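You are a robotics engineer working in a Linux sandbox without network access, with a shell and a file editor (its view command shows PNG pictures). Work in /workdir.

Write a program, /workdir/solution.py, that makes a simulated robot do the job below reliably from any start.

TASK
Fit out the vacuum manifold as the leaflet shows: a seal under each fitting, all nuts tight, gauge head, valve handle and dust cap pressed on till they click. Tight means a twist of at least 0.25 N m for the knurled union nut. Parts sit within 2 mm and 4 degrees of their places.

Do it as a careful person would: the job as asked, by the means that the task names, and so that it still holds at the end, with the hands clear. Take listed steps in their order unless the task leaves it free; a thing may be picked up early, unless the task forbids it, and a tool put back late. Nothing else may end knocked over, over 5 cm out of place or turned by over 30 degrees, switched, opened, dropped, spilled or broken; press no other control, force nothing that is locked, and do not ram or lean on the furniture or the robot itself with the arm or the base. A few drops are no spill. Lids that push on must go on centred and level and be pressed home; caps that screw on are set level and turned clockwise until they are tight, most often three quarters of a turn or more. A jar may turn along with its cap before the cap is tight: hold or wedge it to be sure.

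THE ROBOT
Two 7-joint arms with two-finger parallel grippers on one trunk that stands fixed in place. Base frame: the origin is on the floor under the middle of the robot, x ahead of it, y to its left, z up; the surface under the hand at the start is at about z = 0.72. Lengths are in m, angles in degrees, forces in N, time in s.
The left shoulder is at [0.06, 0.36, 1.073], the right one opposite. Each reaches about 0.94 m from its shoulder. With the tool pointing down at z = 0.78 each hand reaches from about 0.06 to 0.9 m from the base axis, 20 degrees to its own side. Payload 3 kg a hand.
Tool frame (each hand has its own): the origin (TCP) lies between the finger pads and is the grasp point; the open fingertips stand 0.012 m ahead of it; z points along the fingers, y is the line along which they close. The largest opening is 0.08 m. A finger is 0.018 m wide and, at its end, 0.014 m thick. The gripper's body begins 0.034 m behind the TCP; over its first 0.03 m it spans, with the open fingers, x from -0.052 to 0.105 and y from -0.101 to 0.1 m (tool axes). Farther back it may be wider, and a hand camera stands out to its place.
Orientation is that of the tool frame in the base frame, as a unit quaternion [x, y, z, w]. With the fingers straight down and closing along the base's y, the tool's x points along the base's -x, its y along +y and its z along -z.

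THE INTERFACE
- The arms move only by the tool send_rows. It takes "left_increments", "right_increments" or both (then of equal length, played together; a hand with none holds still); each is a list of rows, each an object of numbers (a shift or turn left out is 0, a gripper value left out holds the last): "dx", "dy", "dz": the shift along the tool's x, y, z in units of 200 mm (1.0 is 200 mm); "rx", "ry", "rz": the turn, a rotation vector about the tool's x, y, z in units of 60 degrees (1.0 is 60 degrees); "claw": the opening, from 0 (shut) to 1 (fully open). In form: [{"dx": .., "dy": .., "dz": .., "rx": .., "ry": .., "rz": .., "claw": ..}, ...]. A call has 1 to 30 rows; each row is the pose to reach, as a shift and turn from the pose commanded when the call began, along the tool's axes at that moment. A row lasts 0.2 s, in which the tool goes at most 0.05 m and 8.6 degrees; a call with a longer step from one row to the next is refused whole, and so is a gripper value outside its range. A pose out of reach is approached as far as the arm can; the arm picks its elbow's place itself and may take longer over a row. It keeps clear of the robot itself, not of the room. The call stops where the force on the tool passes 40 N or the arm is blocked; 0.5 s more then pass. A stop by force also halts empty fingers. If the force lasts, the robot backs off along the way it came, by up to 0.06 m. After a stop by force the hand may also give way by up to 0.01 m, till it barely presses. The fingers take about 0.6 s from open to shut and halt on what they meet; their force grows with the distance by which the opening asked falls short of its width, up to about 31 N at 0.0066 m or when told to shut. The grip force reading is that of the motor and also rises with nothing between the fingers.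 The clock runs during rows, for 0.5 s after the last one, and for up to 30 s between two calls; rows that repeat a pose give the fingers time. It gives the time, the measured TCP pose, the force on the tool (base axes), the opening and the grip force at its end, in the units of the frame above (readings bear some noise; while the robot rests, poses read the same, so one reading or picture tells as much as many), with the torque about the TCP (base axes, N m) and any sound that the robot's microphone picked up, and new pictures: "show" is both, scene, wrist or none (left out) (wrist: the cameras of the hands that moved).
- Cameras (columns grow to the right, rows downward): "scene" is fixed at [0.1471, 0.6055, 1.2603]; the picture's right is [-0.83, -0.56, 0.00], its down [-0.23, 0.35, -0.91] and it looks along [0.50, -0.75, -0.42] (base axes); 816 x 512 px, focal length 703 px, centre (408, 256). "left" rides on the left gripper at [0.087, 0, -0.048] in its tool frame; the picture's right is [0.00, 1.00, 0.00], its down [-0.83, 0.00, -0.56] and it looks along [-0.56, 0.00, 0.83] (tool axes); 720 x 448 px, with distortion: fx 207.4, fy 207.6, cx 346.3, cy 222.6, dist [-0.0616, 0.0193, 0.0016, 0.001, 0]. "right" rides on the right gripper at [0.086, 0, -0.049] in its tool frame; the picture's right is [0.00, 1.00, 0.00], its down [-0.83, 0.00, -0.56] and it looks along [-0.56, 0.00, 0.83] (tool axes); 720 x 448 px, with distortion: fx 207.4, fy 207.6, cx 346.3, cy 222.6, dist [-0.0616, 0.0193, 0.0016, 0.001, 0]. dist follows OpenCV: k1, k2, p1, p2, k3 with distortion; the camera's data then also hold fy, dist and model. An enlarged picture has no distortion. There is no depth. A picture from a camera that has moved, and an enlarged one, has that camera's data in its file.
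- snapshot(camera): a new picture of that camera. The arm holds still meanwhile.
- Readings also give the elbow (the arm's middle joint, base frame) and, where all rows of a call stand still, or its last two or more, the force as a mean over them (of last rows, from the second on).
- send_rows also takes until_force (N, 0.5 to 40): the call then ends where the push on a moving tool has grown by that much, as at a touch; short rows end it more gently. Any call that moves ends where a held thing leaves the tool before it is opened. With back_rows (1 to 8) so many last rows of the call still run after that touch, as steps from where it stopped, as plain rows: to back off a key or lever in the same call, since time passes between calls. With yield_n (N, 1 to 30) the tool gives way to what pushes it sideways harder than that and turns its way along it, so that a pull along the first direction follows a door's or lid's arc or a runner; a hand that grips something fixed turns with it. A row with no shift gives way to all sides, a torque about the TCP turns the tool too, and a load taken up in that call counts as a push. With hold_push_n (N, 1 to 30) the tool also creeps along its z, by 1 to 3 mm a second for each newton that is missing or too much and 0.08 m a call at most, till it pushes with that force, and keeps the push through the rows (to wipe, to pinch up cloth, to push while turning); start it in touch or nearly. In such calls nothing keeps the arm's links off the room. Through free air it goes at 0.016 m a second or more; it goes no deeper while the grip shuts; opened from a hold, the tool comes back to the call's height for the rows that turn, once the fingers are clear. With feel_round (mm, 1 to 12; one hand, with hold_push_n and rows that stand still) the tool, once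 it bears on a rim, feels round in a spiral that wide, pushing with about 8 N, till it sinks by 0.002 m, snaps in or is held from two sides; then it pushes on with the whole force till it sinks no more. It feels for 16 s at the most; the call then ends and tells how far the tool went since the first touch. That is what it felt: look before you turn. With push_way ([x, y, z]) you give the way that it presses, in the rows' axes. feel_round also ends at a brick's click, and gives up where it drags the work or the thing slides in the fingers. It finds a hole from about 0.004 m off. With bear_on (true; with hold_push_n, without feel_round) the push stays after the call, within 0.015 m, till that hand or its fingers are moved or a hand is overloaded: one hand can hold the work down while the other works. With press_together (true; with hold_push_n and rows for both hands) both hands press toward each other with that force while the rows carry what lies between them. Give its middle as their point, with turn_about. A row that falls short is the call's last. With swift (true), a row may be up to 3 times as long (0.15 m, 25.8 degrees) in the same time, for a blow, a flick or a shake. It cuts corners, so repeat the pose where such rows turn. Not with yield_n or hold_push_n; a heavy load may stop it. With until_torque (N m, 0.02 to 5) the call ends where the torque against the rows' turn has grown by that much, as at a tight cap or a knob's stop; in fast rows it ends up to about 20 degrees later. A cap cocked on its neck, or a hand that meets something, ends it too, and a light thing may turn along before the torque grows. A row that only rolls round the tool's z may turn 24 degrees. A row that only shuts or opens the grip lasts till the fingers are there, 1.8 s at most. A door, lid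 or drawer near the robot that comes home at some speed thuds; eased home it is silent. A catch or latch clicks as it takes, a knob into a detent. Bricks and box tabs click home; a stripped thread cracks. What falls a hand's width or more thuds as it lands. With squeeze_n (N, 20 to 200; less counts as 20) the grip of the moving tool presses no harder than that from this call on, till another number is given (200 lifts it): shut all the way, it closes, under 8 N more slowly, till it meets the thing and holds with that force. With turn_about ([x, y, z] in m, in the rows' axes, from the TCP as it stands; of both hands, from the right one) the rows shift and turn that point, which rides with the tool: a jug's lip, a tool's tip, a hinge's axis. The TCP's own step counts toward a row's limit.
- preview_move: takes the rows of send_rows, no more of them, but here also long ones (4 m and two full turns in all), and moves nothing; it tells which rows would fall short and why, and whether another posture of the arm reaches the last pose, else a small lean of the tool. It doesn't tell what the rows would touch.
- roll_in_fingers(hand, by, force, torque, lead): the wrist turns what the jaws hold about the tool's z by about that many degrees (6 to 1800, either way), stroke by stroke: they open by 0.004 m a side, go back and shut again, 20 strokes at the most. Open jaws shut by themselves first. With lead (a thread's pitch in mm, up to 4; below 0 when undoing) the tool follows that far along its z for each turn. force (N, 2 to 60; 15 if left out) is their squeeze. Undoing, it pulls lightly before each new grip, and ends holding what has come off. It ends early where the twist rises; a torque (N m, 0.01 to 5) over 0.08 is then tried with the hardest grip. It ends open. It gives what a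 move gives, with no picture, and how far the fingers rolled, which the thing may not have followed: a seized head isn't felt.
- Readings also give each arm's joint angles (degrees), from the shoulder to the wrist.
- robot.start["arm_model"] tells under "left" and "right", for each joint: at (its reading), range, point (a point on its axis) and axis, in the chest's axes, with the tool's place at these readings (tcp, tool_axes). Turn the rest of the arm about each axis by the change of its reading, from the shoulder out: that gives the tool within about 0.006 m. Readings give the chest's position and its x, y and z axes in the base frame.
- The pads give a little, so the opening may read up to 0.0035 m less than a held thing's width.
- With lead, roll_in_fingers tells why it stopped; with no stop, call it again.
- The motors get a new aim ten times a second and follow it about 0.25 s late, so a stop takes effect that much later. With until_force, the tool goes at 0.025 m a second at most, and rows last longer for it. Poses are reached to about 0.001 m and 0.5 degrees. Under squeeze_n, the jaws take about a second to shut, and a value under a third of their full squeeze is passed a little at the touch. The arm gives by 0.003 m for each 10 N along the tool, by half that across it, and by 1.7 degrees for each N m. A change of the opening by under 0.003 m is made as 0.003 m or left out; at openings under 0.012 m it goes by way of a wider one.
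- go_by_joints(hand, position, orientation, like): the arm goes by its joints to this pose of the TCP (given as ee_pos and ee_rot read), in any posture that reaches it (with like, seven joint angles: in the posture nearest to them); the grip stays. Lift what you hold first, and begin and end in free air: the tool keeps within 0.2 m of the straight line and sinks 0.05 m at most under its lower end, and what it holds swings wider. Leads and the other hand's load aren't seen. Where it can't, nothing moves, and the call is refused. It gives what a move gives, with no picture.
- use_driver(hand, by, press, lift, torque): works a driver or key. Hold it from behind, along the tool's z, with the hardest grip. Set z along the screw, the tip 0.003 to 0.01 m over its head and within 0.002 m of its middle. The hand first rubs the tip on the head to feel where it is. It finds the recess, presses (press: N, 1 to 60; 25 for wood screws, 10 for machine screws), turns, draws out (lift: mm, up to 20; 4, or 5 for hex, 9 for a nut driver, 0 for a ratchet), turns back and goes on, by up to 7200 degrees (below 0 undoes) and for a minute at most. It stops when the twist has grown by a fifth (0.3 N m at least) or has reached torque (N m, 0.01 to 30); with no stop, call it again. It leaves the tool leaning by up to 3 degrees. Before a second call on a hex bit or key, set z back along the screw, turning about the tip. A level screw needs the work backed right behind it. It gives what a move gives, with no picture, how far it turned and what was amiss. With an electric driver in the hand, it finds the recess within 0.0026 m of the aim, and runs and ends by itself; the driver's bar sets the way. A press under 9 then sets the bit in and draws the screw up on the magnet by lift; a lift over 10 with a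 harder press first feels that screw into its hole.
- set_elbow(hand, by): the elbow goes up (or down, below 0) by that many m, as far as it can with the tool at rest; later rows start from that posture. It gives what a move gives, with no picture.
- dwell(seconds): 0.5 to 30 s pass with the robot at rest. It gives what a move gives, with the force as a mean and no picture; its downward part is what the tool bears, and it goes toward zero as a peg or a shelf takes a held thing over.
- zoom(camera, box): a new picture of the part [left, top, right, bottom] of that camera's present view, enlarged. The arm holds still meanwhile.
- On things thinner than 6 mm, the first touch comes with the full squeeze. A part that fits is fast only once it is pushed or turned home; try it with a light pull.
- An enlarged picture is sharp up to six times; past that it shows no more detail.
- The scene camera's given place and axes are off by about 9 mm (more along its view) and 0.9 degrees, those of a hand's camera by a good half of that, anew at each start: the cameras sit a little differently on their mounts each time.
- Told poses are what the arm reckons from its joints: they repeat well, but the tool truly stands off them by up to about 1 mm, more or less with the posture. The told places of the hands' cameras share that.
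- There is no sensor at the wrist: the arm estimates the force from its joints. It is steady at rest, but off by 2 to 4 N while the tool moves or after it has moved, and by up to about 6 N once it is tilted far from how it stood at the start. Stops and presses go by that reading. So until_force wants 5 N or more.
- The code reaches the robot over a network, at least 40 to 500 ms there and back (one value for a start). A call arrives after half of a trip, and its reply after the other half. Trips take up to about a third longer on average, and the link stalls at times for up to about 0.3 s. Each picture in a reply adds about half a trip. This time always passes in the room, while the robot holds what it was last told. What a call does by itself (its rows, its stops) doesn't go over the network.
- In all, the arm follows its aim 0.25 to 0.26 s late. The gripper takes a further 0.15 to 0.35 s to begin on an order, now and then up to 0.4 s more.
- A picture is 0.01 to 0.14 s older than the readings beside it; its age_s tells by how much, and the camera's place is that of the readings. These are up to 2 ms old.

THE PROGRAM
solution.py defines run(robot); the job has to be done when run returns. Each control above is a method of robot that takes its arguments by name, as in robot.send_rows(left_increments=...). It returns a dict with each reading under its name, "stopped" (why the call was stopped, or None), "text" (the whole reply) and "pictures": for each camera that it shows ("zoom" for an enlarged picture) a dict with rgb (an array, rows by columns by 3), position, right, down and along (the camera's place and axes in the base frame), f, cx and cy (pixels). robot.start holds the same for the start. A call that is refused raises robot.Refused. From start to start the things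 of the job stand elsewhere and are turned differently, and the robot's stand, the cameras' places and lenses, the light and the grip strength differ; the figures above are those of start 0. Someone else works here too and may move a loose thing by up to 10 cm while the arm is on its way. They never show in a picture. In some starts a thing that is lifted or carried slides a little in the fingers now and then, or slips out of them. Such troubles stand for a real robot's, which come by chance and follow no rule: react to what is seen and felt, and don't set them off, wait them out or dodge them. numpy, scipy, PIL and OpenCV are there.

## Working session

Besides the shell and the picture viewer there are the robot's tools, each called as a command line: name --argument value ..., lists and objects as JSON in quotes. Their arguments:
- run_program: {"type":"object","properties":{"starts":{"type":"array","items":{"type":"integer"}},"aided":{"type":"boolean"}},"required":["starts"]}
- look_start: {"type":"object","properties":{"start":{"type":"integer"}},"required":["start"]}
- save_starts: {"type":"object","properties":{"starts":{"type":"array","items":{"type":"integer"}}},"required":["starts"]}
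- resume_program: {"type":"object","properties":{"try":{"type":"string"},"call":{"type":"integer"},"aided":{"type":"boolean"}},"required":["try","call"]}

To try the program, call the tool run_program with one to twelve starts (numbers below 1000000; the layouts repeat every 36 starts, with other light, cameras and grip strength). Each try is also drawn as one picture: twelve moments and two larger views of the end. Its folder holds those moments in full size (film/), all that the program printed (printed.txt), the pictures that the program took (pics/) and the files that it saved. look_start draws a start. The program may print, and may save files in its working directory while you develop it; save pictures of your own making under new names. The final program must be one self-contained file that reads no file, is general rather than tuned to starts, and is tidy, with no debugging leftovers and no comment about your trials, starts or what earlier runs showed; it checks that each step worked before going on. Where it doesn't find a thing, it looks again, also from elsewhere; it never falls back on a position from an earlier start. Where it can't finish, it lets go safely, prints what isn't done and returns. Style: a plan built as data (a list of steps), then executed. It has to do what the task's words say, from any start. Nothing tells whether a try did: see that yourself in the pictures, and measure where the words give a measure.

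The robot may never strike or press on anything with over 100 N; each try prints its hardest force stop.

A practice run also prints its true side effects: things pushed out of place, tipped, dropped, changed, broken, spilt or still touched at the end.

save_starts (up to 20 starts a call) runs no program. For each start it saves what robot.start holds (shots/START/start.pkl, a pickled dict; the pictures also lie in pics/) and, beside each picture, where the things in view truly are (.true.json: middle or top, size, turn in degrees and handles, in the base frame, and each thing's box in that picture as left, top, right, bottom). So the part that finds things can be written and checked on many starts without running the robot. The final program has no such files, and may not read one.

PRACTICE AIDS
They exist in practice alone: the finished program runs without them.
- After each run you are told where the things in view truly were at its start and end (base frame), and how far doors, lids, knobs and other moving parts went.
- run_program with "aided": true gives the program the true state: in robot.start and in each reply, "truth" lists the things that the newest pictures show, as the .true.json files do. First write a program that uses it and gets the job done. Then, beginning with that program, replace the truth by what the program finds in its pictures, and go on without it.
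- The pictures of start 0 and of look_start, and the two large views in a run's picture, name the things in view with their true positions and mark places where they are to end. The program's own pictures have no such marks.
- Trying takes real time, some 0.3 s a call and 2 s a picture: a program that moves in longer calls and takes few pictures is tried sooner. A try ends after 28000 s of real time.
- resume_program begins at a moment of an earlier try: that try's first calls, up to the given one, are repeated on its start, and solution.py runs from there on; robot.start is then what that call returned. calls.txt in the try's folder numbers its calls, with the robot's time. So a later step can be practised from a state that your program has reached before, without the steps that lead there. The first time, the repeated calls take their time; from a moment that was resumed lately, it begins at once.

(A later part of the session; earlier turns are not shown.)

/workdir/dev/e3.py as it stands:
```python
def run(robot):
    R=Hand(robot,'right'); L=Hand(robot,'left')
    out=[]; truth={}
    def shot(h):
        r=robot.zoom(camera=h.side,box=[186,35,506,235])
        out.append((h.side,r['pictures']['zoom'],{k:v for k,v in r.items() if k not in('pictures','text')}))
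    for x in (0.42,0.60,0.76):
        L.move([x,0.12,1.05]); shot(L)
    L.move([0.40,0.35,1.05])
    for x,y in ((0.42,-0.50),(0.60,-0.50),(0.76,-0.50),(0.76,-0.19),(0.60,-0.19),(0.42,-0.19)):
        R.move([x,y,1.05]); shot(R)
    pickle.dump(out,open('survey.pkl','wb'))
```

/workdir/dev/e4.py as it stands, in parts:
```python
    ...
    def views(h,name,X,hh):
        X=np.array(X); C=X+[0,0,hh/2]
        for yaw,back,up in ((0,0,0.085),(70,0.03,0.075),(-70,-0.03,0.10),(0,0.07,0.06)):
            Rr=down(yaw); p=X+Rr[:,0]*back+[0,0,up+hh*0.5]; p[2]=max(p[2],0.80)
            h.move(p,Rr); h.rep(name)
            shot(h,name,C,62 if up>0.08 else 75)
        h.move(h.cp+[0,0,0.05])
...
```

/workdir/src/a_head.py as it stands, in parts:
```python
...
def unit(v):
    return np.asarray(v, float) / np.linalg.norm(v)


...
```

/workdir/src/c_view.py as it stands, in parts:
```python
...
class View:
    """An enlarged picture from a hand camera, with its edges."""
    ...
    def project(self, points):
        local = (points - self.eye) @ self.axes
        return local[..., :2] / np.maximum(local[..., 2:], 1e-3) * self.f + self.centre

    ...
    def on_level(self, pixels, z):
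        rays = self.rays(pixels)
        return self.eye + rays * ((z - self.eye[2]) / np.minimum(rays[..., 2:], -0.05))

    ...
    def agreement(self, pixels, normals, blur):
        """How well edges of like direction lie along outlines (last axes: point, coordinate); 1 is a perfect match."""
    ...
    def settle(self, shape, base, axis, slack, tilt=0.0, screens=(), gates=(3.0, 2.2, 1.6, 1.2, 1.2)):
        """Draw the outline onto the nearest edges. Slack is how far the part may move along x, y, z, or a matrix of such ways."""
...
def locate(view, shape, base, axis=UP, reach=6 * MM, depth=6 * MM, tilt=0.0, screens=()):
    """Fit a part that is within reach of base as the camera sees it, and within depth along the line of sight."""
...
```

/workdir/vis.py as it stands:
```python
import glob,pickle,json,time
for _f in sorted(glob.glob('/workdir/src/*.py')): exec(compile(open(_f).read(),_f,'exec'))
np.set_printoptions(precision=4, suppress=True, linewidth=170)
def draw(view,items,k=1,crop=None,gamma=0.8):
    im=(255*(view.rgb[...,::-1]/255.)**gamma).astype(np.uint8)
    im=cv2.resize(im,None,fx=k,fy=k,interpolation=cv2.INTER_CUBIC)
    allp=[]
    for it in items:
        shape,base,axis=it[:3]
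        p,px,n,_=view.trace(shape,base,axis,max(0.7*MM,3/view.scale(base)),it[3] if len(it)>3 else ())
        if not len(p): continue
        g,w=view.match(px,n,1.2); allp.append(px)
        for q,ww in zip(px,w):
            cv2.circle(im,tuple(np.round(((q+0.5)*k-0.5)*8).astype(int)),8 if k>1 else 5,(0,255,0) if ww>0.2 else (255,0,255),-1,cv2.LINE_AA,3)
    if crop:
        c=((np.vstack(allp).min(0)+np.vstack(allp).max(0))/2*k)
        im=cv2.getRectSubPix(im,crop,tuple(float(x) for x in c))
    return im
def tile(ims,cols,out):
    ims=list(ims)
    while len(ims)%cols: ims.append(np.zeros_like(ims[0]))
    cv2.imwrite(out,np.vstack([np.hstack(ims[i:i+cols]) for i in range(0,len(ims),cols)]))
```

```bash
cd /workdir && cat > t3.py <<'E'
from vis import *
import sys
D=pickle.load(open('runs/007_start0/views.pkl','rb')); cal=pickle.load(open('cal0.pkl','rb'))
outs=[]
for want in sys.argv[1:]:
    sh=SHAPES[want]
    rs=np.arange(0.05,24,0.05)*MM; hs=np.arange(-16 if want=='port' else -1,56,0.05)[:1120]*MM
    acc=np.zeros((2,len(hs),len(rs))); n=0
    for i,(side,name,X,z,r) in enumerate(D):
        if name!=want or i in (1,2,3): continue
        v=View(z,cal[side][0]); b=np.array([X[0],X[1],0.72]) if name!='port' else np.array([0.79,-0.265,0.795])
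        b=b+cal[side][1].get(name,0)
        # sideways-only correction
        u=unit(np.cross(v.eye-b,UP))
        b2,a,s,_=v.settle(sh,b,UP,np.array([u*MM*(0.3 if name!='handle' else 0.01),np.cross(u,UP)*0.05*MM,UP*0.001*MM]))
        w=unit((v.eye-b2)*[1,1,0]); ang=np.linspace(0,2*np.pi,48,endpoint=False)+0.03
        dirs=np.cos(ang)[:,None]*w+np.sin(ang)[:,None]*np.cross(UP,w)
        v.agreement(np.zeros((1,2)),np.zeros((1,2)),0.9); F=v.blurred[0.9]
        for j,h in enumerate(hs):
            if h>sh.height+MM: break
            P=b2+UP*h+rs[:,None,None]*dirs; px=v.project(P); t=v.project(P+1e-5*np.cross(UP,dirs))-px; t/=np.linalg.norm(t,axis=-1,keepdims=True)
            f=cv2.remap(F,px.astype(np.float32),None,cv2.INTER_LINEAR)
            sc=np.clip(-(f[...,0]*(t[...,0]**2-t[...,1]**2)+f[...,1]*2*t[...,0]*t[...,1]),0,1)
            acc[0,j]+=sc.mean(1); acc[1,j]+=sc[:,np.cos(ang)>0.3].mean(1)
        n+=1
    acc/=n
    im=np.clip(np.dstack([acc[0]*1.6,acc[0]*1.6,np.maximum(acc[1]*1.2,acc[0]*1.6)])**1.5*255,0,255).astype(np.uint8)[::-1].copy()
    tp=lambda r,h:(int(round((r-rs[0])/0.05/MM)),int(round(len(hs)-1-(h-hs[0])/0.05/MM)))
    cv2.polylines(im,[np.array([tp(*p) for p in sh.section])],True,(0,160,0),1)
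    from scipy.ndimage import maximum_filter,gaussian_filter
    pk=[]
    for kk,th in ((0,0.33),(1,0.62)):
        g=gaussian_filter(acc[kk],1.0); m=(g==maximum_filter(g,11))&(g>th)
        pk.append([(round(float(rs[c]/MM),2),round(float(hs[r_]/MM),2),round(float(g[r_,c]),2)) for r_,c in zip(*np.nonzero(m))])
    print(want,'full',pk[0],'\n   near',pk[1])
    outs.append(im)
tile(outs,len(outs),'v/a.png')
E
python3 t3.py nut seal port cap head handle sensor valve barb stub; python3 -c "
import cv2
im=cv2.imread('/workdir/v/a.png'); w=im.shape[1]//10
cv2.imwrite('/workdir/v/b.png',im[:,6*w:]); cv2.imwrite('/workdir/v/a.png',im[580:,:4*w])"
```

```text
nut full [(9.9, 20.25, 0.41), (22.7, 20.45, 0.34), (22.0, 21.75, 0.55), (10.15, 21.9, 0.71), (20.95, 22.85, 0.69), (11.1, 22.95, 0.66)] 
   near [(21.85, 20.6, 0.66), (21.95, 21.65, 0.71), (10.2, 22.05, 0.71), (20.95, 22.8, 0.69), (11.15, 23.05, 0.68)]
seal full [(15.05, 6.05, 0.73), (10.05, 7.95, 0.47), (13.35, 7.95, 0.67), (10.5, 9.6, 0.4), (10.05, 10.95, 0.7), (7.95, 11.5, 0.69), (9.25, 12.0, 0.64), (8.65, 12.85, 0.38)] 
   near [(15.15, 6.25, 0.76), (10.05, 7.9, 0.71), (13.4, 8.05, 0.73), (10.15, 11.1, 0.81), (8.15, 12.0, 0.7), (9.3, 12.1, 0.67)]
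port full [(17.1, -11.75, 0.36), (17.0, -1.4, 0.4), (10.35, -0.9, 0.55), (16.1, -0.25, 0.58), (11.25, 0.25, 0.6), (15.5, 0.25, 0.58)] 
   near [(17.15, -11.7, 0.66), (16.15, -0.2, 0.74), (15.6, 0.35, 0.65), (11.35, 0.4, 0.68)]
cap full [(10.3, 0.65, 0.41), (10.4, 16.15, 0.41), (10.45, 18.0, 0.51), (10.25, 18.75, 0.63), (9.05, 20.05, 0.65)] 
   near [(10.3, 0.65, 0.71), (10.3, 15.95, 0.7), (10.0, 16.85, 0.72), (10.4, 18.95, 0.69)]
head full [(18.95, 0.35, 0.38), (19.05, 13.15, 0.39), (19.0, 14.75, 0.38), (19.05, 38.6, 0.52), (18.0, 39.75, 0.45), (18.45, 40.4, 0.39), (17.6, 40.75, 0.4), (18.05, 41.25, 0.45), (17.55, 42.15, 0.66), (16.05, 43.7, 0.63), (3.05, 44.05, 0.63), (2.45, 44.8, 0.59)] 
   near [(18.95, 0.35, 0.69), (19.0, 13.05, 0.77), (19.0, 14.75, 0.75), (19.05, 38.6, 0.71), (18.0, 39.75, 0.74), (17.5, 40.6, 0.65), (17.6, 42.15, 0.72), (3.1, 44.05, 0.72)]
handle full [(8.1, 13.2, 0.35), (16.45, 14.25, 0.35)] 
   near []
sensor full [(15.55, 4.05, 0.43), (15.7, 5.4, 0.45), (15.4, 6.25, 0.51), (15.05, 7.15, 0.45), (9.55, 39.0, 0.55), (8.5, 40.15, 0.49), (6.0, 40.75, 0.4), (6.05, 53.0, 0.59), (5.05, 54.1, 0.57)] 
   near [(15.35, -0.1, 0.64), (14.8, 3.1, 0.69), (15.5, 4.0, 0.77), (15.25, 4.7, 0.72), (15.5, 6.4, 0.76), (15.0, 7.1, 0.62), (9.55, 39.0, 0.82), (8.55, 40.2, 0.68), (6.05, 40.85, 0.71), (6.1, 53.05, 0.64)]
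valve full [(15.4, 0.2, 0.37), (14.85, 3.35, 0.37), (15.7, 4.35, 0.45), (15.6, 5.2, 0.49), (15.5, 6.35, 0.54), (15.05, 7.15, 0.49), (9.45, 7.6, 0.37), (9.5, 30.9, 0.66), (8.5, 32.05, 0.53), (4.0, 32.65, 0.42), (4.05, 47.0, 0.63), (3.0, 48.1, 0.51)] 
   near [(15.4, 0.2, 0.75), (14.85, 3.4, 0.76), (15.55, 4.05, 0.8), (15.35, 4.8, 0.8), (15.55, 6.45, 0.79), (15.0, 7.1, 0.68), (16.25, 7.2, 0.7), (9.5, 7.7, 0.62), (9.6, 31.05, 0.81), (4.0, 32.65, 0.72), (4.1, 47.05, 0.74)]
barb full [(15.45, 4.05, 0.35), (15.7, 5.55, 0.42), (15.45, 6.55, 0.54), (14.95, 7.3, 0.43), (9.35, 7.8, 0.4), (9.45, 22.9, 0.54), (8.5, 24.2, 0.41), (6.9, 24.3, 0.44), (5.8, 53.85, 0.75), (4.2, 53.9, 0.77)] 
   near [(15.0, 4.55, 0.66), (15.2, 6.1, 0.67), (14.8, 7.0, 0.65), (9.2, 7.5, 0.7), (9.3, 22.65, 0.75), (8.4, 24.05, 0.62), (6.85, 24.25, 0.68), (5.8, 53.8, 0.73), (4.25, 53.95, 0.81)]
stub full [(15.45, 0.15, 0.37), (15.65, 4.1, 0.41), (15.75, 5.05, 0.47), (15.45, 6.1, 0.49), (15.05, 6.9, 0.45), (8.55, 7.25, 0.36), (7.95, 33.15, 0.53), (8.9, 33.3, 0.35), (8.3, 33.65, 0.49), (7.8, 34.05, 0.59)] 
   near [(15.4, 0.05, 0.73), (14.8, 3.05, 0.69), (15.55, 3.9, 0.71), (15.75, 5.05, 0.73), (15.4, 6.05, 0.7), (16.05, 6.9, 0.67), (8.45, 7.05, 0.67)]
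```

View /workdir/v/b.png

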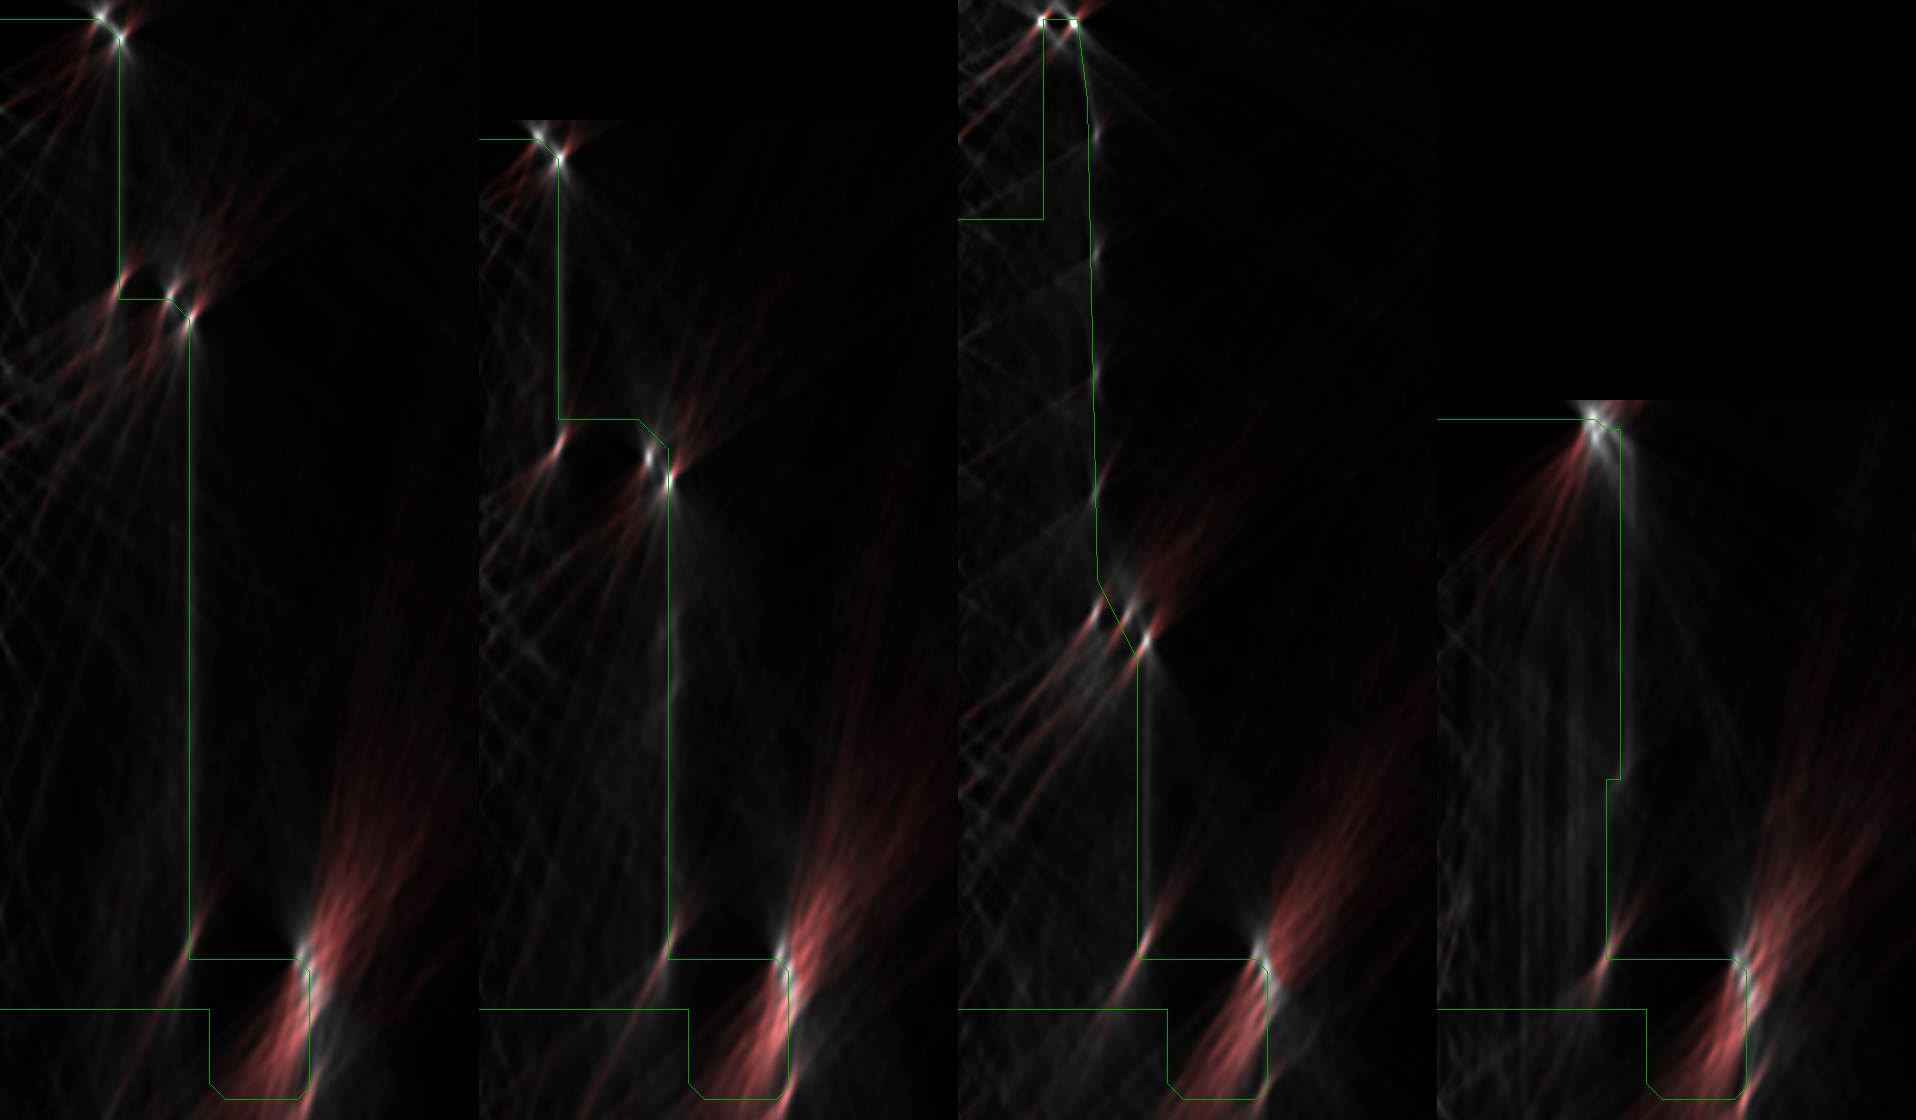

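```bash
cd /workdir && cat > t4.py <<'E'
from vis import *
D=pickle.load(open('runs/007_start0/views.pkl','rb')); cal=pickle.load(open('cal0.pkl','rb'))
def rect(v,c,z,half,res):
    hx,hy=half
    xs=np.arange(-hx,hx,res); ys=np.arange(-hy,hy,res)
    P=np.stack(np.broadcast_arrays(c[0]-xs[:,None],c[1]-ys[None,:],z),-1)
    im=cv2.remap(v.rgb[...,::-1].copy(),v.project(P).astype(np.float32),None,cv2.INTER_CUBIC)
    return (255*(im/255.)**0.7).astype(np.uint8)
v=View(D[14][3],cal['right'][0]); c=np.array([0.596,-0.014,0.734])
P=v.on_level(v.edges,0.734)[:,:2]-c[:2]; r=np.linalg.norm(P,axis=1); m=(r>14*MM)&(r<18.5*MM)&(v.weights>0.5)
u=unit((v.eye-c)[:2]); m&=(P@u<3*MM)
def f(x):
    Q=P[m]/MM-x[:2]; a=np.arctan2(Q[:,1],Q[:,0])-x[2]
    return np.linalg.norm(Q,axis=1)-x[3]-x[4]*np.cos(8*a)-x[5]*np.cos(16*a)
s=min((least_squares(f,[0,0,p,16.5,1,0],loss='cauchy',f_scale=0.1) for p in np.arange(0,0.8,0.1)),key=lambda s:s.cost); print(s.x,np.median(abs(s.fun)))
a=rect(v,c,0.734,(0.022,0.022),0.0001)
v=View(D[43][3],cal['left'][0]); b=rect(v,np.array([0.631,0.084])+cal['left'][1]['nut'][:2],0.7428,(0.022,0.022),0.0001); print((v.eye-[0.631,0.084,0.7428]))
v=View(D[40][3],cal['left'][0]); b2=rect(v,np.array([0.631,0.084])+cal['left'][1]['nut'][:2],0.7428,(0.022,0.022),0.0001); print((v.eye-[0.631,0.084,0.7428]))
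b=(255*(b/255.)**0.5).astype(np.uint8)
top=np.hstack([a,b,b2])
S=pickle.load(open('runs/006_start0/survey.pkl','rb'))
v=View(S[6][1],cal['right'][0])
ports=[]
for k in range(4):
    p,_,sc,_=locate(v,SHAPES['port'],np.array([0.775,-0.267+0.08*k,0.796]),reach=12*MM,depth=MM); print(p,sc); ports.append(p)
c=np.mean(ports,0)
rows=[top]
for z in (0.726,0.752):
    im=rect(v,c,z,(0.066,0.198),0.0003)[:440,:1320].copy()
    for i in range(-6,7):
        for j in range(-19,20): cv2.circle(im,(int(660+j*33.33),int(220+i*33.33)),2 if (i%5 or j%5) else 4,(0,0,255),-1)
    rows.append(im)
cv2.imwrite('v/a.png',np.vstack([r[:,:1320] for r in rows])); print(v.eye-c)
E
python3 t4.py
```

```text
[-0.8453  0.9919  0.0152 16.8403  0.9762 -0.0676] 1.0096620365074418
[-0.1487  0.0021  0.1029]
[-0.0786  0.0015  0.1193]
[ 0.7758 -0.2667  0.7945] 0.5243988804549615
[ 0.7756 -0.1883  0.7946] 0.427901244644475
[ 0.7758 -0.1093  0.7941] 0.4845397526228484
[ 0.7758 -0.0298  0.793 ] 0.5274981058765691
[-0.1042 -0.0417  0.3123]
```

View /workdir/v/a.png

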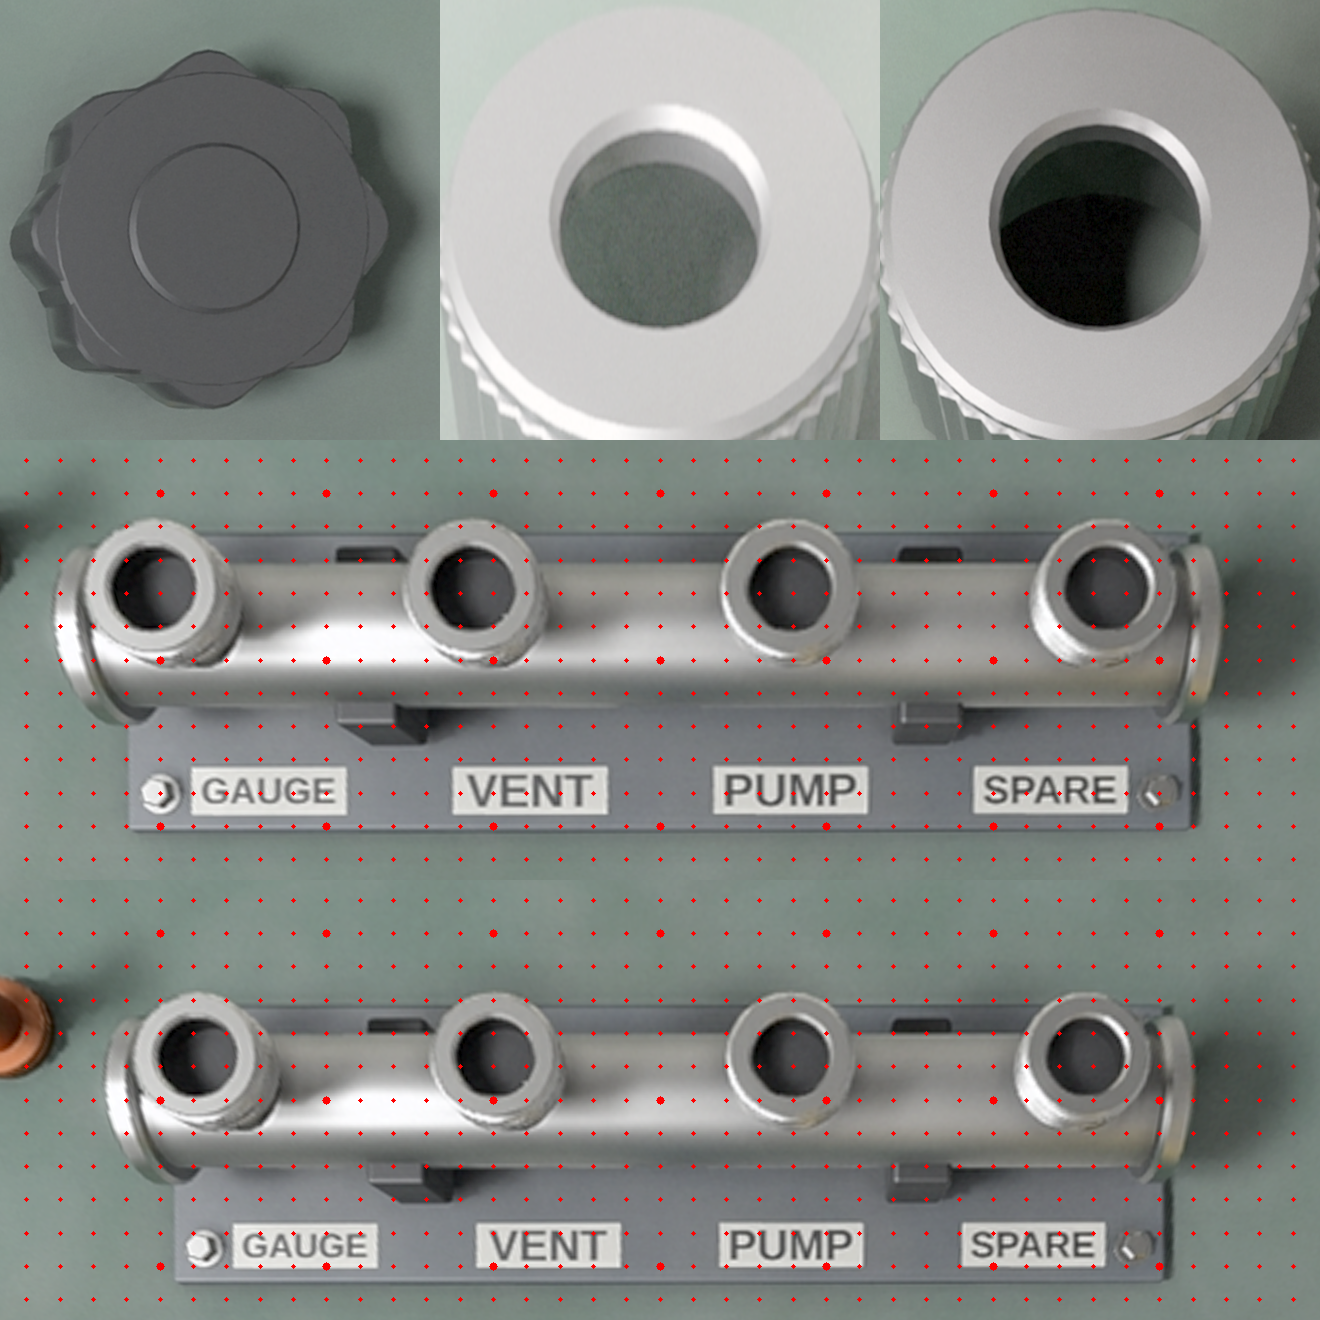

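```bash
cd /workdir && cat > truth.py <<'E'
import json,numpy as np
SHORT={'centring seal':'seal','sensor tube':'sensor','brass vent valve':'valve','copper hose barb':'barb','blue blanking stub':'stub','knurled union nut':'nut','green gauge head':'head','black valve handle':'handle','red dust cap':'cap'}
def truth(i):
    th={}
    for c in ['scene','left','right']:
        for t in json.load(open(f'/workdir/shots/{i%36}/pics/000_{c}.true.json'))['things']:
            if t['name'] in SHORT: th[(SHORT[t['name']],tuple(t['centre']))]=t
    return [(k[0],np.array(k[1]),t) for k,t in th.items()]
if __name__=='__main__':
    H=dict(seal=.734,sensor=.765,valve=.752,barb=.765,stub=.752,nut=.745,head=.76,handle=.737,cap=.742)
    def reach(z,th):
        th=np.radians(th); wz=z+.207*np.cos(th)-.088*np.sin(th)
        return np.sqrt(.7194**2-(1.073-wz)**2)+.088*np.cos(th)+.207*np.sin(th)
    for i in range(36):
        out=[]
        for n,c,t in truth(i):
            d=min(np.hypot(c[0]-.06,c[1]-s*.36) for s in (1,-1))
            need=next((a for a in range(0,50) if reach(H[n],a)>d+0.003),99)
            if need: out.append(f'{n}({c[0]:.3f},{c[1]:.3f}) lean {need}')
            if t['tilt']: out.append(f'[tilt {n} {t["tilt"]}]')
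        print(i,out)
E
python3 truth.py
```

```text
0 ['seal(0.842,0.157) lean 5', 'barb(0.808,0.065) lean 3', 'nut(0.891,-0.489) lean 16']
1 ['handle(0.833,0.085) lean 9']
2 []
3 ['seal(0.818,0.073) lean 6', 'nut(0.886,-0.572) lean 21']
4 ['head(0.877,-0.437) lean 8']
5 []
6 []
7 []
8 ['seal(0.896,-0.110) lean 35']
9 []
10 []
11 ['seal(0.859,0.034) lean 28']
12 []
13 []
14 ['seal(0.823,0.096) lean 5']
15 []
16 ['nut(0.858,-0.391) lean 2']
17 ['seal(0.839,-0.208) lean 1', 'nut(0.900,-0.419) lean 17']
18 []
19 []
20 []
21 ['seal(0.895,0.117) lean 33']
22 ['[tilt seal 6]']
23 ['seal(0.833,0.052) lean 14', 'nut(0.878,-0.507) lean 13']
24 ['sensor(0.855,-0.218) lean 4', 'barb(0.841,0.027) lean 18', 'nut(0.835,-0.561) lean 2']
25 []
26 []
27 []
28 []
29 []
30 ['cap(0.859,0.039) lean 26']
31 ['seal(0.834,0.123) lean 6', 'seal(0.869,-0.115) lean 19', 'head(0.852,-0.249) lean 1', 'handle(0.811,0.053) lean 6', 'cap(0.859,0.207) lean 7']
32 []
33 []
34 ['nut(0.894,-0.557) lean 23', 'head(0.904,-0.160) lean 27', 'handle(0.866,0.092) lean 21']
35 []
```

```bash
cd /workdir && cat dev/base0.py dev/e3.py > solution.py
```

```text
(no output)
```

run_program --starts '[14,17,21,22,23,24,30,31,34]' --aided true

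```text
start 14: the program ran to its end; ended at 26 s after 19 calls; force stops 0; side effects: none; picture: runs/008_start14/film.png
truly, at the start (base frame, m): centring seal middle [0.823, 0.096, 0.726], turned 150.0 degrees; sensor tube middle [0.366, 0.11, 0.747], turned -138.0 degrees; centring seal middle [0.451, -0.1, 0.726], turned -90.0 degrees; brass vent valve middle [0.557, -0.405, 0.744], turned 72.0 degrees; centring seal middle [0.627, 0.078, 0.726], turned 162.0 degrees; copper hose barb middle [0.495, 0.091, 0.747], turned -105.0 degrees; centring seal middle [0.475, 0.174, 0.726], turned -13.0 degrees; blue blanking stub middle [0.669, -0.53, 0.737], turned 27.0 degrees; knurled union nut middle [0.521, -0.125, 0.731], turned -13.0 degrees; knurled union nut middle [0.453, -0.251, 0.731], turned 133.0 degrees; knurled union nut middle [0.549, -0.018, 0.731], turned -87.0 degrees; knurled union nut middle [0.517, -0.334, 0.731], turned 143.0 degrees; green gauge head middle [0.572, -0.258, 0.742], turned -28.0 degrees; black valve handle middle [0.689, 0.123, 0.727], turned 124.0 degrees; red dust cap middle [0.831, 0.239, 0.73], turned 9.0 degrees; black grooved roller middle [0.555, 0.302, 0.74], turned -90.0 degrees
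truly, at the end (base frame, m): centring seal middle [0.823, 0.096, 0.726], turned 150.0 degrees; sensor tube middle [0.366, 0.11, 0.747], turned -138.0 degrees; centring seal middle [0.451, -0.1, 0.726], turned -90.0 degrees; brass vent valve middle [0.557, -0.405, 0.744], turned 72.0 degrees; centring seal middle [0.627, 0.078, 0.726], turned 162.0 degrees; copper hose barb middle [0.495, 0.091, 0.747], turned -105.0 degrees; centring seal middle [0.475, 0.174, 0.726], turned -13.0 degrees; blue blanking stub middle [0.669, -0.53, 0.737], turned 27.0 degrees; knurled union nut middle [0.521, -0.125, 0.731], turned -13.0 degrees; knurled union nut middle [0.453, -0.251, 0.731], turned 133.0 degrees; knurled union nut middle [0.549, -0.018, 0.731], turned -87.0 degrees; knurled union nut middle [0.517, -0.334, 0.731], turned 143.0 degrees; green gauge head middle [0.572, -0.258, 0.742], turned -28.0 degrees; black valve handle middle [0.689, 0.123, 0.727], turned 124.0 degrees; red dust cap middle [0.831, 0.239, 0.73], turned 9.0 degrees; black grooved roller middle [0.555, 0.358, 0.74], turned -90.0 degrees

start 17: the program ran to its end; ended at 22 s after 19 calls; force stops 0; side effects: none; picture: runs/008_start17/film.png
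truly, at the start (base frame, m): centring seal middle [0.544, -0.029, 0.726], turned -12.0 degrees; sensor tube middle [0.694, 0.074, 0.747], turned -94.0 degrees; centring seal middle [0.774, 0.069, 0.726], turned -151.0 degrees; brass vent valve middle [0.567, -0.425, 0.744], turned 46.0 degrees; centring seal middle [0.839, -0.208, 0.726], turned -21.0 degrees; copper hose barb middle [0.612, -0.154, 0.747], turned -26.0 degrees; centring seal middle [0.502, -0.168, 0.726], turned 67.0 degrees; blue blanking stub middle [0.629, -0.432, 0.737], turned 167.0 degrees; knurled union nut middle [0.656, -0.252, 0.731], turned -122.0 degrees; knurled union nut middle [0.68, -0.163, 0.731], turned 16.0 degrees; knurled union nut middle [0.823, -0.482, 0.731], turned -80.0 degrees; knurled union nut middle [0.9, -0.419, 0.731], turned -98.0 degrees; green gauge head middle [0.661, -0.329, 0.742], turned -85.0 degrees; black valve handle middle [0.692, 0.226, 0.727], turned -55.0 degrees; red dust cap middle [0.628, -0.065, 0.73], turned -63.0 degrees; black grooved roller middle [0.655, 0.302, 0.74], turned -90.0 degrees
truly, at the end (base frame, m): centring seal middle [0.544, -0.029, 0.726], turned -12.0 degrees; sensor tube middle [0.694, 0.074, 0.747], turned -94.0 degrees; centring seal middle [0.774, 0.069, 0.726], turned -151.0 degrees; brass vent valve middle [0.567, -0.425, 0.744], turned 46.0 degrees; centring seal middle [0.839, -0.208, 0.726], turned -21.0 degrees; copper hose barb middle [0.612, -0.154, 0.747], turned -26.0 degrees; centring seal middle [0.502, -0.168, 0.726], turned 67.0 degrees; blue blanking stub middle [0.629, -0.432, 0.737], turned 167.0 degrees; knurled union nut middle [0.656, -0.252, 0.731], turned -122.0 degrees; knurled union nut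 middle [0.68, -0.163, 0.731], turned 16.0 degrees; knurled union nut middle [0.823, -0.482, 0.731], turned -80.0 degrees; knurled union nut middle [0.9, -0.419, 0.731], turned -98.0 degrees; green gauge head middle [0.661, -0.329, 0.742], turned -85.0 degrees; black valve handle middle [0.692, 0.226, 0.727], turned -55.0 degrees; red dust cap middle [0.628, -0.065, 0.73], turned -63.0 degrees; black grooved roller middle [0.655, 0.358, 0.74], turned -90.0 degrees

start 21: the program ran to its end; ended at 17 s after 19 calls; force stops 0; side effects: none; picture: runs/008_start21/film.png
truly, at the start (base frame, m): centring seal middle [0.693, 0.102, 0.726], turned 70.0 degrees; sensor tube middle [0.526, -0.158, 0.747], turned -16.0 degrees; centring seal middle [0.581, 0.073, 0.726], turned 140.0 degrees; brass vent valve middle [0.483, -0.262, 0.744], turned -175.0 degrees; centring seal middle [0.757, 0.056, 0.726], turned -153.0 degrees; copper hose barb middle [0.779, 0.121, 0.747], turned -155.0 degrees; centring seal middle [0.895, 0.117, 0.726], turned -63.0 degrees; blue blanking stub middle [0.524, -0.338, 0.737], turned -174.0 degrees; knurled union nut middle [0.417, -0.117, 0.731], turned 19.0 degrees; knurled union nut middle [0.759, -0.426, 0.731], turned 56.0 degrees; knurled union nut middle [0.55, -0.276, 0.731], turned -1.0 degrees; knurled union nut middle [0.428, -0.426, 0.731], turned 75.0 degrees; green gauge head middle [0.597, -0.2, 0.742], turned -44.0 degrees; black valve handle middle [0.539, 0.229, 0.727], turned 146.0 degrees; red dust cap middle [0.552, -0.029, 0.73], turned -94.0 degrees; black grooved roller middle [0.555, 0.302, 0.74], turned -90.0 degrees
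truly, at the end (base frame, m): centring seal middle [0.693, 0.102, 0.726], turned 70.0 degrees; sensor tube middle [0.526, -0.158, 0.747], turned -16.0 degrees; centring seal middle [0.581, 0.073, 0.726], turned 140.0 degrees; brass vent valve middle [0.483, -0.262, 0.744], turned -175.0 degrees; centring seal middle [0.757, 0.056, 0.726], turned -153.0 degrees; copper hose barb middle [0.779, 0.121, 0.747], turned -155.0 degrees; centring seal middle [0.895, 0.117, 0.726], turned -63.0 degrees; blue blanking stub middle [0.524, -0.338, 0.737], turned -174.0 degrees; knurled union nut middle [0.417, -0.117, 0.731], turned 19.0 degrees; knurled union nut middle [0.759, -0.426, 0.731], turned 56.0 degrees; knurled union nut middle [0.55, -0.276, 0.731], turned -1.0 degrees; knurled union nut middle [0.428, -0.426, 0.731], turned 75.0 degrees; green gauge head middle [0.597, -0.2, 0.742], turned -44.0 degrees; black valve handle middle [0.539, 0.229, 0.727], turned 146.0 degrees; red dust cap middle [0.552, -0.029, 0.73], turned -94.0 degrees; black grooved roller middle [0.555, 0.358, 0.74], turned -90.0 degrees

start 22: the program ran to its end; ended at 21 s after 19 calls; force stops 0; side effects: none; picture: runs/008_start22/film.png
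truly, at the start (base frame, m): centring seal middle [0.802, 0.169, 0.726], turned 83.0 degrees; sensor tube middle [0.473, -0.248, 0.747], turned -63.0 degrees; centring seal middle [0.614, -0.291, 0.727], turned 47.0 degrees; brass vent valve middle [0.768, -0.424, 0.744], turned -76.0 degrees; centring seal middle [0.465, -0.049, 0.726], turned 121.0 degrees; copper hose barb middle [0.683, 0.133, 0.747], turned -34.0 degrees; centring seal middle [0.443, -0.336, 0.726], turned 155.0 degrees; blue blanking stub middle [0.539, -0.209, 0.737], turned 58.0 degrees; knurled union nut middle [0.536, 0.059, 0.731], turned -36.0 degrees; knurled union nut middle [0.544, -0.279, 0.731], turned 126.0 degrees; knurled union nut middle [0.451, -0.131, 0.731], turned -23.0 degrees; knurled union nut middle [0.55, -0.404, 0.731], turned 165.0 degrees; green gauge head middle [0.696, -0.391, 0.742], turned 180.0 degrees; black valve handle middle [0.552, -0.119, 0.727], turned -117.0 degrees; red dust cap middle [0.715, 0.069, 0.73], turned 6.0 degrees; manifold leaflet middle [0.902, -0.158, 0.853], turned -85.0 degrees
truly, at the end (base frame, m): centring seal middle [0.802, 0.169, 0.726], turned 83.0 degrees; sensor tube middle [0.473, -0.248, 0.747], turned -63.0 degrees; centring seal middle [0.614, -0.291, 0.727], turned 47.0 degrees; brass vent valve middle [0.768, -0.424, 0.744], turned -76.0 degrees; centring seal middle [0.465, -0.049, 0.726], turned 121.0 degrees; copper hose barb middle [0.683, 0.133, 0.747], turned -34.0 degrees; centring seal middle [0.443, -0.336, 0.726], turned 155.0 degrees; blue blanking stub middle [0.539, -0.209, 0.737], turned 58.0 degrees; knurled union nut middle [0.536, 0.059, 0.731], turned -36.0 degrees; knurled union nut middle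 [0.544, -0.279, 0.731], turned 126.0 degrees; knurled union nut middle [0.451, -0.131, 0.731], turned -23.0 degrees; knurled union nut middle [0.55, -0.404, 0.731], turned 165.0 degrees; green gauge head middle [0.696, -0.391, 0.742], turned 180.0 degrees; black valve handle middle [0.552, -0.119, 0.727], turned -117.0 degrees; red dust cap middle [0.715, 0.069, 0.73], turned 6.0 degrees; black grooved roller middle [0.555, 0.358, 0.74], turned -90.0 degrees

start 23: the program ran to its end; ended at 20 s after 19 calls; force stops 0; side effects: none; picture: runs/008_start23/film.png
truly, at the start (base frame, m): centring seal middle [0.363, -0.104, 0.726], turned 166.0 degrees; sensor tube middle [0.587, -0.125, 0.747], turned -96.0 degrees; centring seal middle [0.493, -0.252, 0.726], turned 179.0 degrees; brass vent valve middle [0.529, -0.306, 0.744], turned -86.0 degrees; centring seal middle [0.525, -0.184, 0.726], turned 43.0 degrees; copper hose barb middle [0.733, -0.157, 0.747], turned 174.0 degrees; centring seal middle [0.833, 0.052, 0.726], turned 57.0 degrees; blue blanking stub middle [0.709, -0.595, 0.737], turned 156.0 degrees; knurled union nut middle [0.512, -0.372, 0.731], turned 106.0 degrees; knurled union nut middle [0.534, -0.522, 0.731], turned -21.0 degrees; knurled union nut middle [0.878, -0.507, 0.731], turned 21.0 degrees; knurled union nut middle [0.67, -0.67, 0.731], turned 146.0 degrees; green gauge head middle [0.42, -0.461, 0.742], turned 78.0 degrees; black valve handle middle [0.56, 0.078, 0.727], turned 48.0 degrees; red dust cap middle [0.654, -0.053, 0.73], turned 71.0 degrees
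truly, at the end (base frame, m): centring seal middle [0.363, -0.104, 0.726], turned 166.0 degrees; sensor tube middle [0.587, -0.125, 0.747], turned -96.0 degrees; centring seal middle [0.493, -0.252, 0.726], turned 179.0 degrees; brass vent valve middle [0.529, -0.306, 0.744], turned -86.0 degrees; centring seal middle [0.525, -0.184, 0.726], turned 43.0 degrees; copper hose barb middle [0.733, -0.157, 0.747], turned 174.0 degrees; centring seal middle [0.833, 0.052, 0.726], turned 57.0 degrees; blue blanking stub middle [0.709, -0.595, 0.737], turned 156.0 degrees; knurled union nut middle [0.512, -0.372, 0.731], turned 106.0 degrees; knurled union nut middle [0.534, -0.522, 0.731], turned -21.0 degrees; knurled union nut middle [0.878, -0.507, 0.731], turned 21.0 degrees; knurled union nut middle [0.67, -0.67, 0.731], turned 146.0 degrees; green gauge head middle [0.42, -0.461, 0.742], turned 78.0 degrees; black valve handle middle [0.56, 0.078, 0.727], turned 48.0 degrees; red dust cap middle [0.654, -0.053, 0.73], turned 71.0 degrees; black grooved roller middle [0.555, 0.37, 0.74], turned -90.0 degrees

start 24: the program ran to its end; ended at 18 s after 19 calls; force stops 0; side effects: none; picture: runs/008_start24/film.png
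truly, at the start (base frame, m): centring seal middle [0.668, 0.094, 0.726], turned -136.0 degrees; sensor tube middle [0.855, -0.218, 0.747], turned 80.0 degrees; centring seal middle [0.643, -0.192, 0.726], turned 132.0 degrees; brass vent valve middle [0.826, -0.461, 0.744], turned -79.0 degrees; centring seal middle [0.692, -0.131, 0.726], turned 176.0 degrees; copper hose barb middle [0.841, 0.027, 0.747], turned -73.0 degrees; centring seal middle [0.674, -0.013, 0.726], turned -66.0 degrees; blue blanking stub middle [0.702, -0.425, 0.737], turned -55.0 degrees; knurled union nut middle [0.599, -0.427, 0.731], turned -148.0 degrees; knurled union nut middle [0.527, -0.501, 0.731], turned 83.0 degrees; knurled union nut middle [0.835, -0.561, 0.731], turned 125.0 degrees; knurled union nut middle [0.661, -0.295, 0.731], turned 31.0 degrees; green gauge head middle [0.666, -0.627, 0.742], turned -112.0 degrees; black valve handle middle [0.546, -0.194, 0.727], turned -95.0 degrees; red dust cap middle [0.578, 0.09, 0.73], turned -81.0 degrees
truly, at the end (base frame, m): centring seal middle [0.668, 0.094, 0.726], turned -136.0 degrees; sensor tube middle [0.855, -0.218, 0.747], turned 80.0 degrees; centring seal middle [0.643, -0.192, 0.726], turned 132.0 degrees; brass vent valve middle [0.826, -0.461, 0.744], turned -79.0 degrees; centring seal middle [0.692, -0.131, 0.726], turned 176.0 degrees; copper hose barb middle [0.841, 0.027, 0.747], turned -73.0 degrees; centring seal middle [0.674, -0.013, 0.726], turned -66.0 degrees; blue blanking stub middle [0.702, -0.425, 0.737], turned -55.0 degrees; knurled union nut middle [0.599, -0.427, 0.731], turned -148.0 degrees; knurled union nut middle [0.527, -0.501, 0.731], turned 83.0 degrees; knurled union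 nut middle [0.835, -0.561, 0.731], turned 125.0 degrees; knurled union nut middle [0.661, -0.295, 0.731], turned 31.0 degrees; green gauge head middle [0.666, -0.627, 0.742], turned -112.0 degrees; black valve handle middle [0.546, -0.194, 0.727], turned -95.0 degrees; red dust cap middle [0.578, 0.09, 0.73], turned -81.0 degrees; black grooved roller middle [0.655, 0.37, 0.74], turned -90.0 degrees

start 30: the program ran to its end; ended at 25 s after 19 calls; force stops 0; side effects: none; picture: runs/008_start30/film.png
truly, at the start (base frame, m): centring seal middle [0.69, -0.034, 0.726], turned -170.0 degrees; sensor tube middle [0.642, 0.038, 0.747], turned 29.0 degrees; centring seal middle [0.721, 0.223, 0.726], turned 115.0 degrees; brass vent valve middle [0.601, -0.032, 0.744], turned -169.0 degrees; centring seal middle [0.529, 0.169, 0.726], turned 166.0 degrees; copper hose barb middle [0.717, 0.133, 0.747], turned -41.0 degrees; centring seal middle [0.83, -0.331, 0.726], turned -87.0 degrees; blue blanking stub middle [0.624, -0.1, 0.737], turned -98.0 degrees; knurled union nut middle [0.483, -0.017, 0.731], turned 66.0 degrees; knurled union nut middle [0.566, -0.188, 0.731], turned -175.0 degrees; knurled union nut middle [0.701, -0.409, 0.731], turned 109.0 degrees; knurled union nut middle [0.692, -0.299, 0.731], turned -111.0 degrees; green gauge head middle [0.801, -0.417, 0.742], turned -134.0 degrees; black valve handle middle [0.798, 0.085, 0.727], turned -108.0 degrees; red dust cap middle [0.859, 0.039, 0.73], turned 108.0 degrees; black grooved roller middle [0.655, 0.302, 0.74], turned -90.0 degrees
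truly, at the end (base frame, m): centring seal middle [0.69, -0.034, 0.726], turned -170.0 degrees; sensor tube middle [0.642, 0.038, 0.747], turned 29.0 degrees; centring seal middle [0.721, 0.223, 0.726], turned 115.0 degrees; brass vent valve middle [0.601, -0.032, 0.744], turned -169.0 degrees; centring seal middle [0.529, 0.169, 0.726], turned 166.0 degrees; copper hose barb middle [0.717, 0.133, 0.747], turned -41.0 degrees; centring seal middle [0.83, -0.331, 0.726], turned -87.0 degrees; blue blanking stub middle [0.624, -0.1, 0.737], turned -98.0 degrees; knurled union nut middle [0.483, -0.017, 0.731], turned 66.0 degrees; knurled union nut middle [0.566, -0.188, 0.731], turned -175.0 degrees; knurled union nut middle [0.701, -0.409, 0.731], turned 109.0 degrees; knurled union nut middle [0.692, -0.299, 0.731], turned -111.0 degrees; green gauge head middle [0.801, -0.417, 0.742], turned -134.0 degrees; black valve handle middle [0.798, 0.085, 0.727], turned -108.0 degrees; red dust cap middle [0.859, 0.039, 0.73], turned 108.0 degrees; black grooved roller middle [0.655, 0.358, 0.74], turned -90.0 degrees

start 31: the program ran to its end; ended at 18 s after 19 calls; force stops 0; side effects: none; picture: runs/008_start31/film.png
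truly, at the start (base frame, m): centring seal middle [0.684, 0.078, 0.726], turned 92.0 degrees; sensor tube middle [0.508, -0.203, 0.747], turned -53.0 degrees; centring seal middle [0.834, 0.123, 0.726], turned -70.0 degrees; brass vent valve middle [0.658, -0.354, 0.744], turned -49.0 degrees; centring seal middle [0.869, -0.115, 0.726], turned -107.0 degrees; copper hose barb middle [0.772, 0.135, 0.747], turned -2.0 degrees; centring seal middle [0.549, 0.14, 0.726], turned -112.0 degrees; blue blanking stub middle [0.584, -0.32, 0.737], turned 80.0 degrees; knurled union nut middle [0.652, 0.004, 0.731], turned 25.0 degrees; knurled union nut middle [0.623, -0.082, 0.731], turned 102.0 degrees; knurled union nut middle [0.639, -0.206, 0.731], turned 88.0 degrees; knurled union nut middle [0.663, -0.547, 0.731], turned -25.0 degrees; green gauge head middle [0.852, -0.249, 0.742], turned 85.0 degrees; black valve handle middle [0.811, 0.053, 0.727], turned 39.0 degrees; red dust cap middle [0.859, 0.207, 0.73], turned 1.0 degrees; black grooved roller middle [0.655, 0.302, 0.74], turned -90.0 degrees
truly, at the end (base frame, m): centring seal middle [0.684, 0.078, 0.726], turned 92.0 degrees; sensor tube middle [0.508, -0.203, 0.747], turned -53.0 degrees; centring seal middle [0.834, 0.123, 0.726], turned -70.0 degrees; brass vent valve middle [0.658, -0.354, 0.744], turned -49.0 degrees; centring seal middle [0.869, -0.115, 0.726], turned -107.0 degrees; copper hose barb middle [0.772, 0.135, 0.747], turned -2.0 degrees; centring seal middle [0.549, 0.14, 0.726], turned -112.0 degrees; blue blanking stub middle [0.584, -0.32, 0.737], turned 80.0 degrees; knurled union nut middle [0.652, 0.004, 0.731], turned 25.0 degrees; knurled union nut middle [0.623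, -0.082, 0.731], turned 102.0 degrees; knurled union nut middle [0.639, -0.206, 0.731], turned 88.0 degrees; knurled union nut middle [0.663, -0.547, 0.731], turned -25.0 degrees; green gauge head middle [0.852, -0.249, 0.742], turned 85.0 degrees; black valve handle middle [0.811, 0.053, 0.727], turned 39.0 degrees; red dust cap middle [0.859, 0.207, 0.73], turned 1.0 degrees; black grooved roller middle [0.655, 0.358, 0.74], turned -90.0 degrees

start 34: the program ran to its end; ended at 24 s after 19 calls; force stops 0; side effects: none; picture: runs/008_start34/film.png
truly, at the start (base frame, m): centring seal middle [0.722, 0.011, 0.726], turned -83.0 degrees; sensor tube middle [0.738, -0.079, 0.747], turned 148.0 degrees; centring seal middle [0.7, 0.118, 0.726], turned -159.0 degrees; brass vent valve middle [0.65, -0.173, 0.744], turned 9.0 degrees; centring seal middle [0.762, 0.2, 0.726], turned 146.0 degrees; copper hose barb middle [0.568, -0.086, 0.747], turned 92.0 degrees; centring seal middle [0.671, 0.191, 0.726], turned -82.0 degrees; blue blanking stub middle [0.739, -0.443, 0.737], turned 76.0 degrees; knurled union nut middle [0.713, -0.252, 0.731], turned -114.0 degrees; knurled union nut middle [0.599, 0.012, 0.731], turned 175.0 degrees; knurled union nut middle [0.589, -0.285, 0.731], turned 27.0 degrees; knurled union nut middle [0.894, -0.557, 0.731], turned 178.0 degrees; green gauge head middle [0.904, -0.16, 0.742], turned -84.0 degrees; black valve handle middle [0.866, 0.092, 0.727], turned 9.0 degrees; red dust cap middle [0.706, -0.127, 0.73], turned -2.0 degrees; black grooved roller middle [0.705, 0.302, 0.74], turned -90.0 degrees
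truly, at the end (base frame, m): centring seal middle [0.722, 0.011, 0.726], turned -83.0 degrees; sensor tube middle [0.738, -0.079, 0.747], turned 148.0 degrees; centring seal middle [0.7, 0.118, 0.726], turned -159.0 degrees; brass vent valve middle [0.65, -0.173, 0.744], turned 9.0 degrees; centring seal middle [0.762, 0.2, 0.726], turned 146.0 degrees; copper hose barb middle [0.568, -0.086, 0.747], turned 92.0 degrees; centring seal middle [0.671, 0.191, 0.726], turned -82.0 degrees; blue blanking stub middle [0.739, -0.443, 0.737], turned 76.0 degrees; knurled union nut middle [0.713, -0.252, 0.731], turned -114.0 degrees; knurled union nut middle [0.599, 0.012, 0.731], turned 175.0 degrees; knurled union nut middle [0.589, -0.285, 0.731], turned 27.0 degrees; knurled union nut middle [0.894, -0.557, 0.731], turned 178.0 degrees; green gauge head middle [0.904, -0.16, 0.742], turned -84.0 degrees; black valve handle middle [0.866, 0.092, 0.727], turned 9.0 degrees; red dust cap middle [0.706, -0.127, 0.73], turned -2.0 degrees; black grooved roller middle [0.705, 0.358, 0.74], turned -90.0 degrees
```

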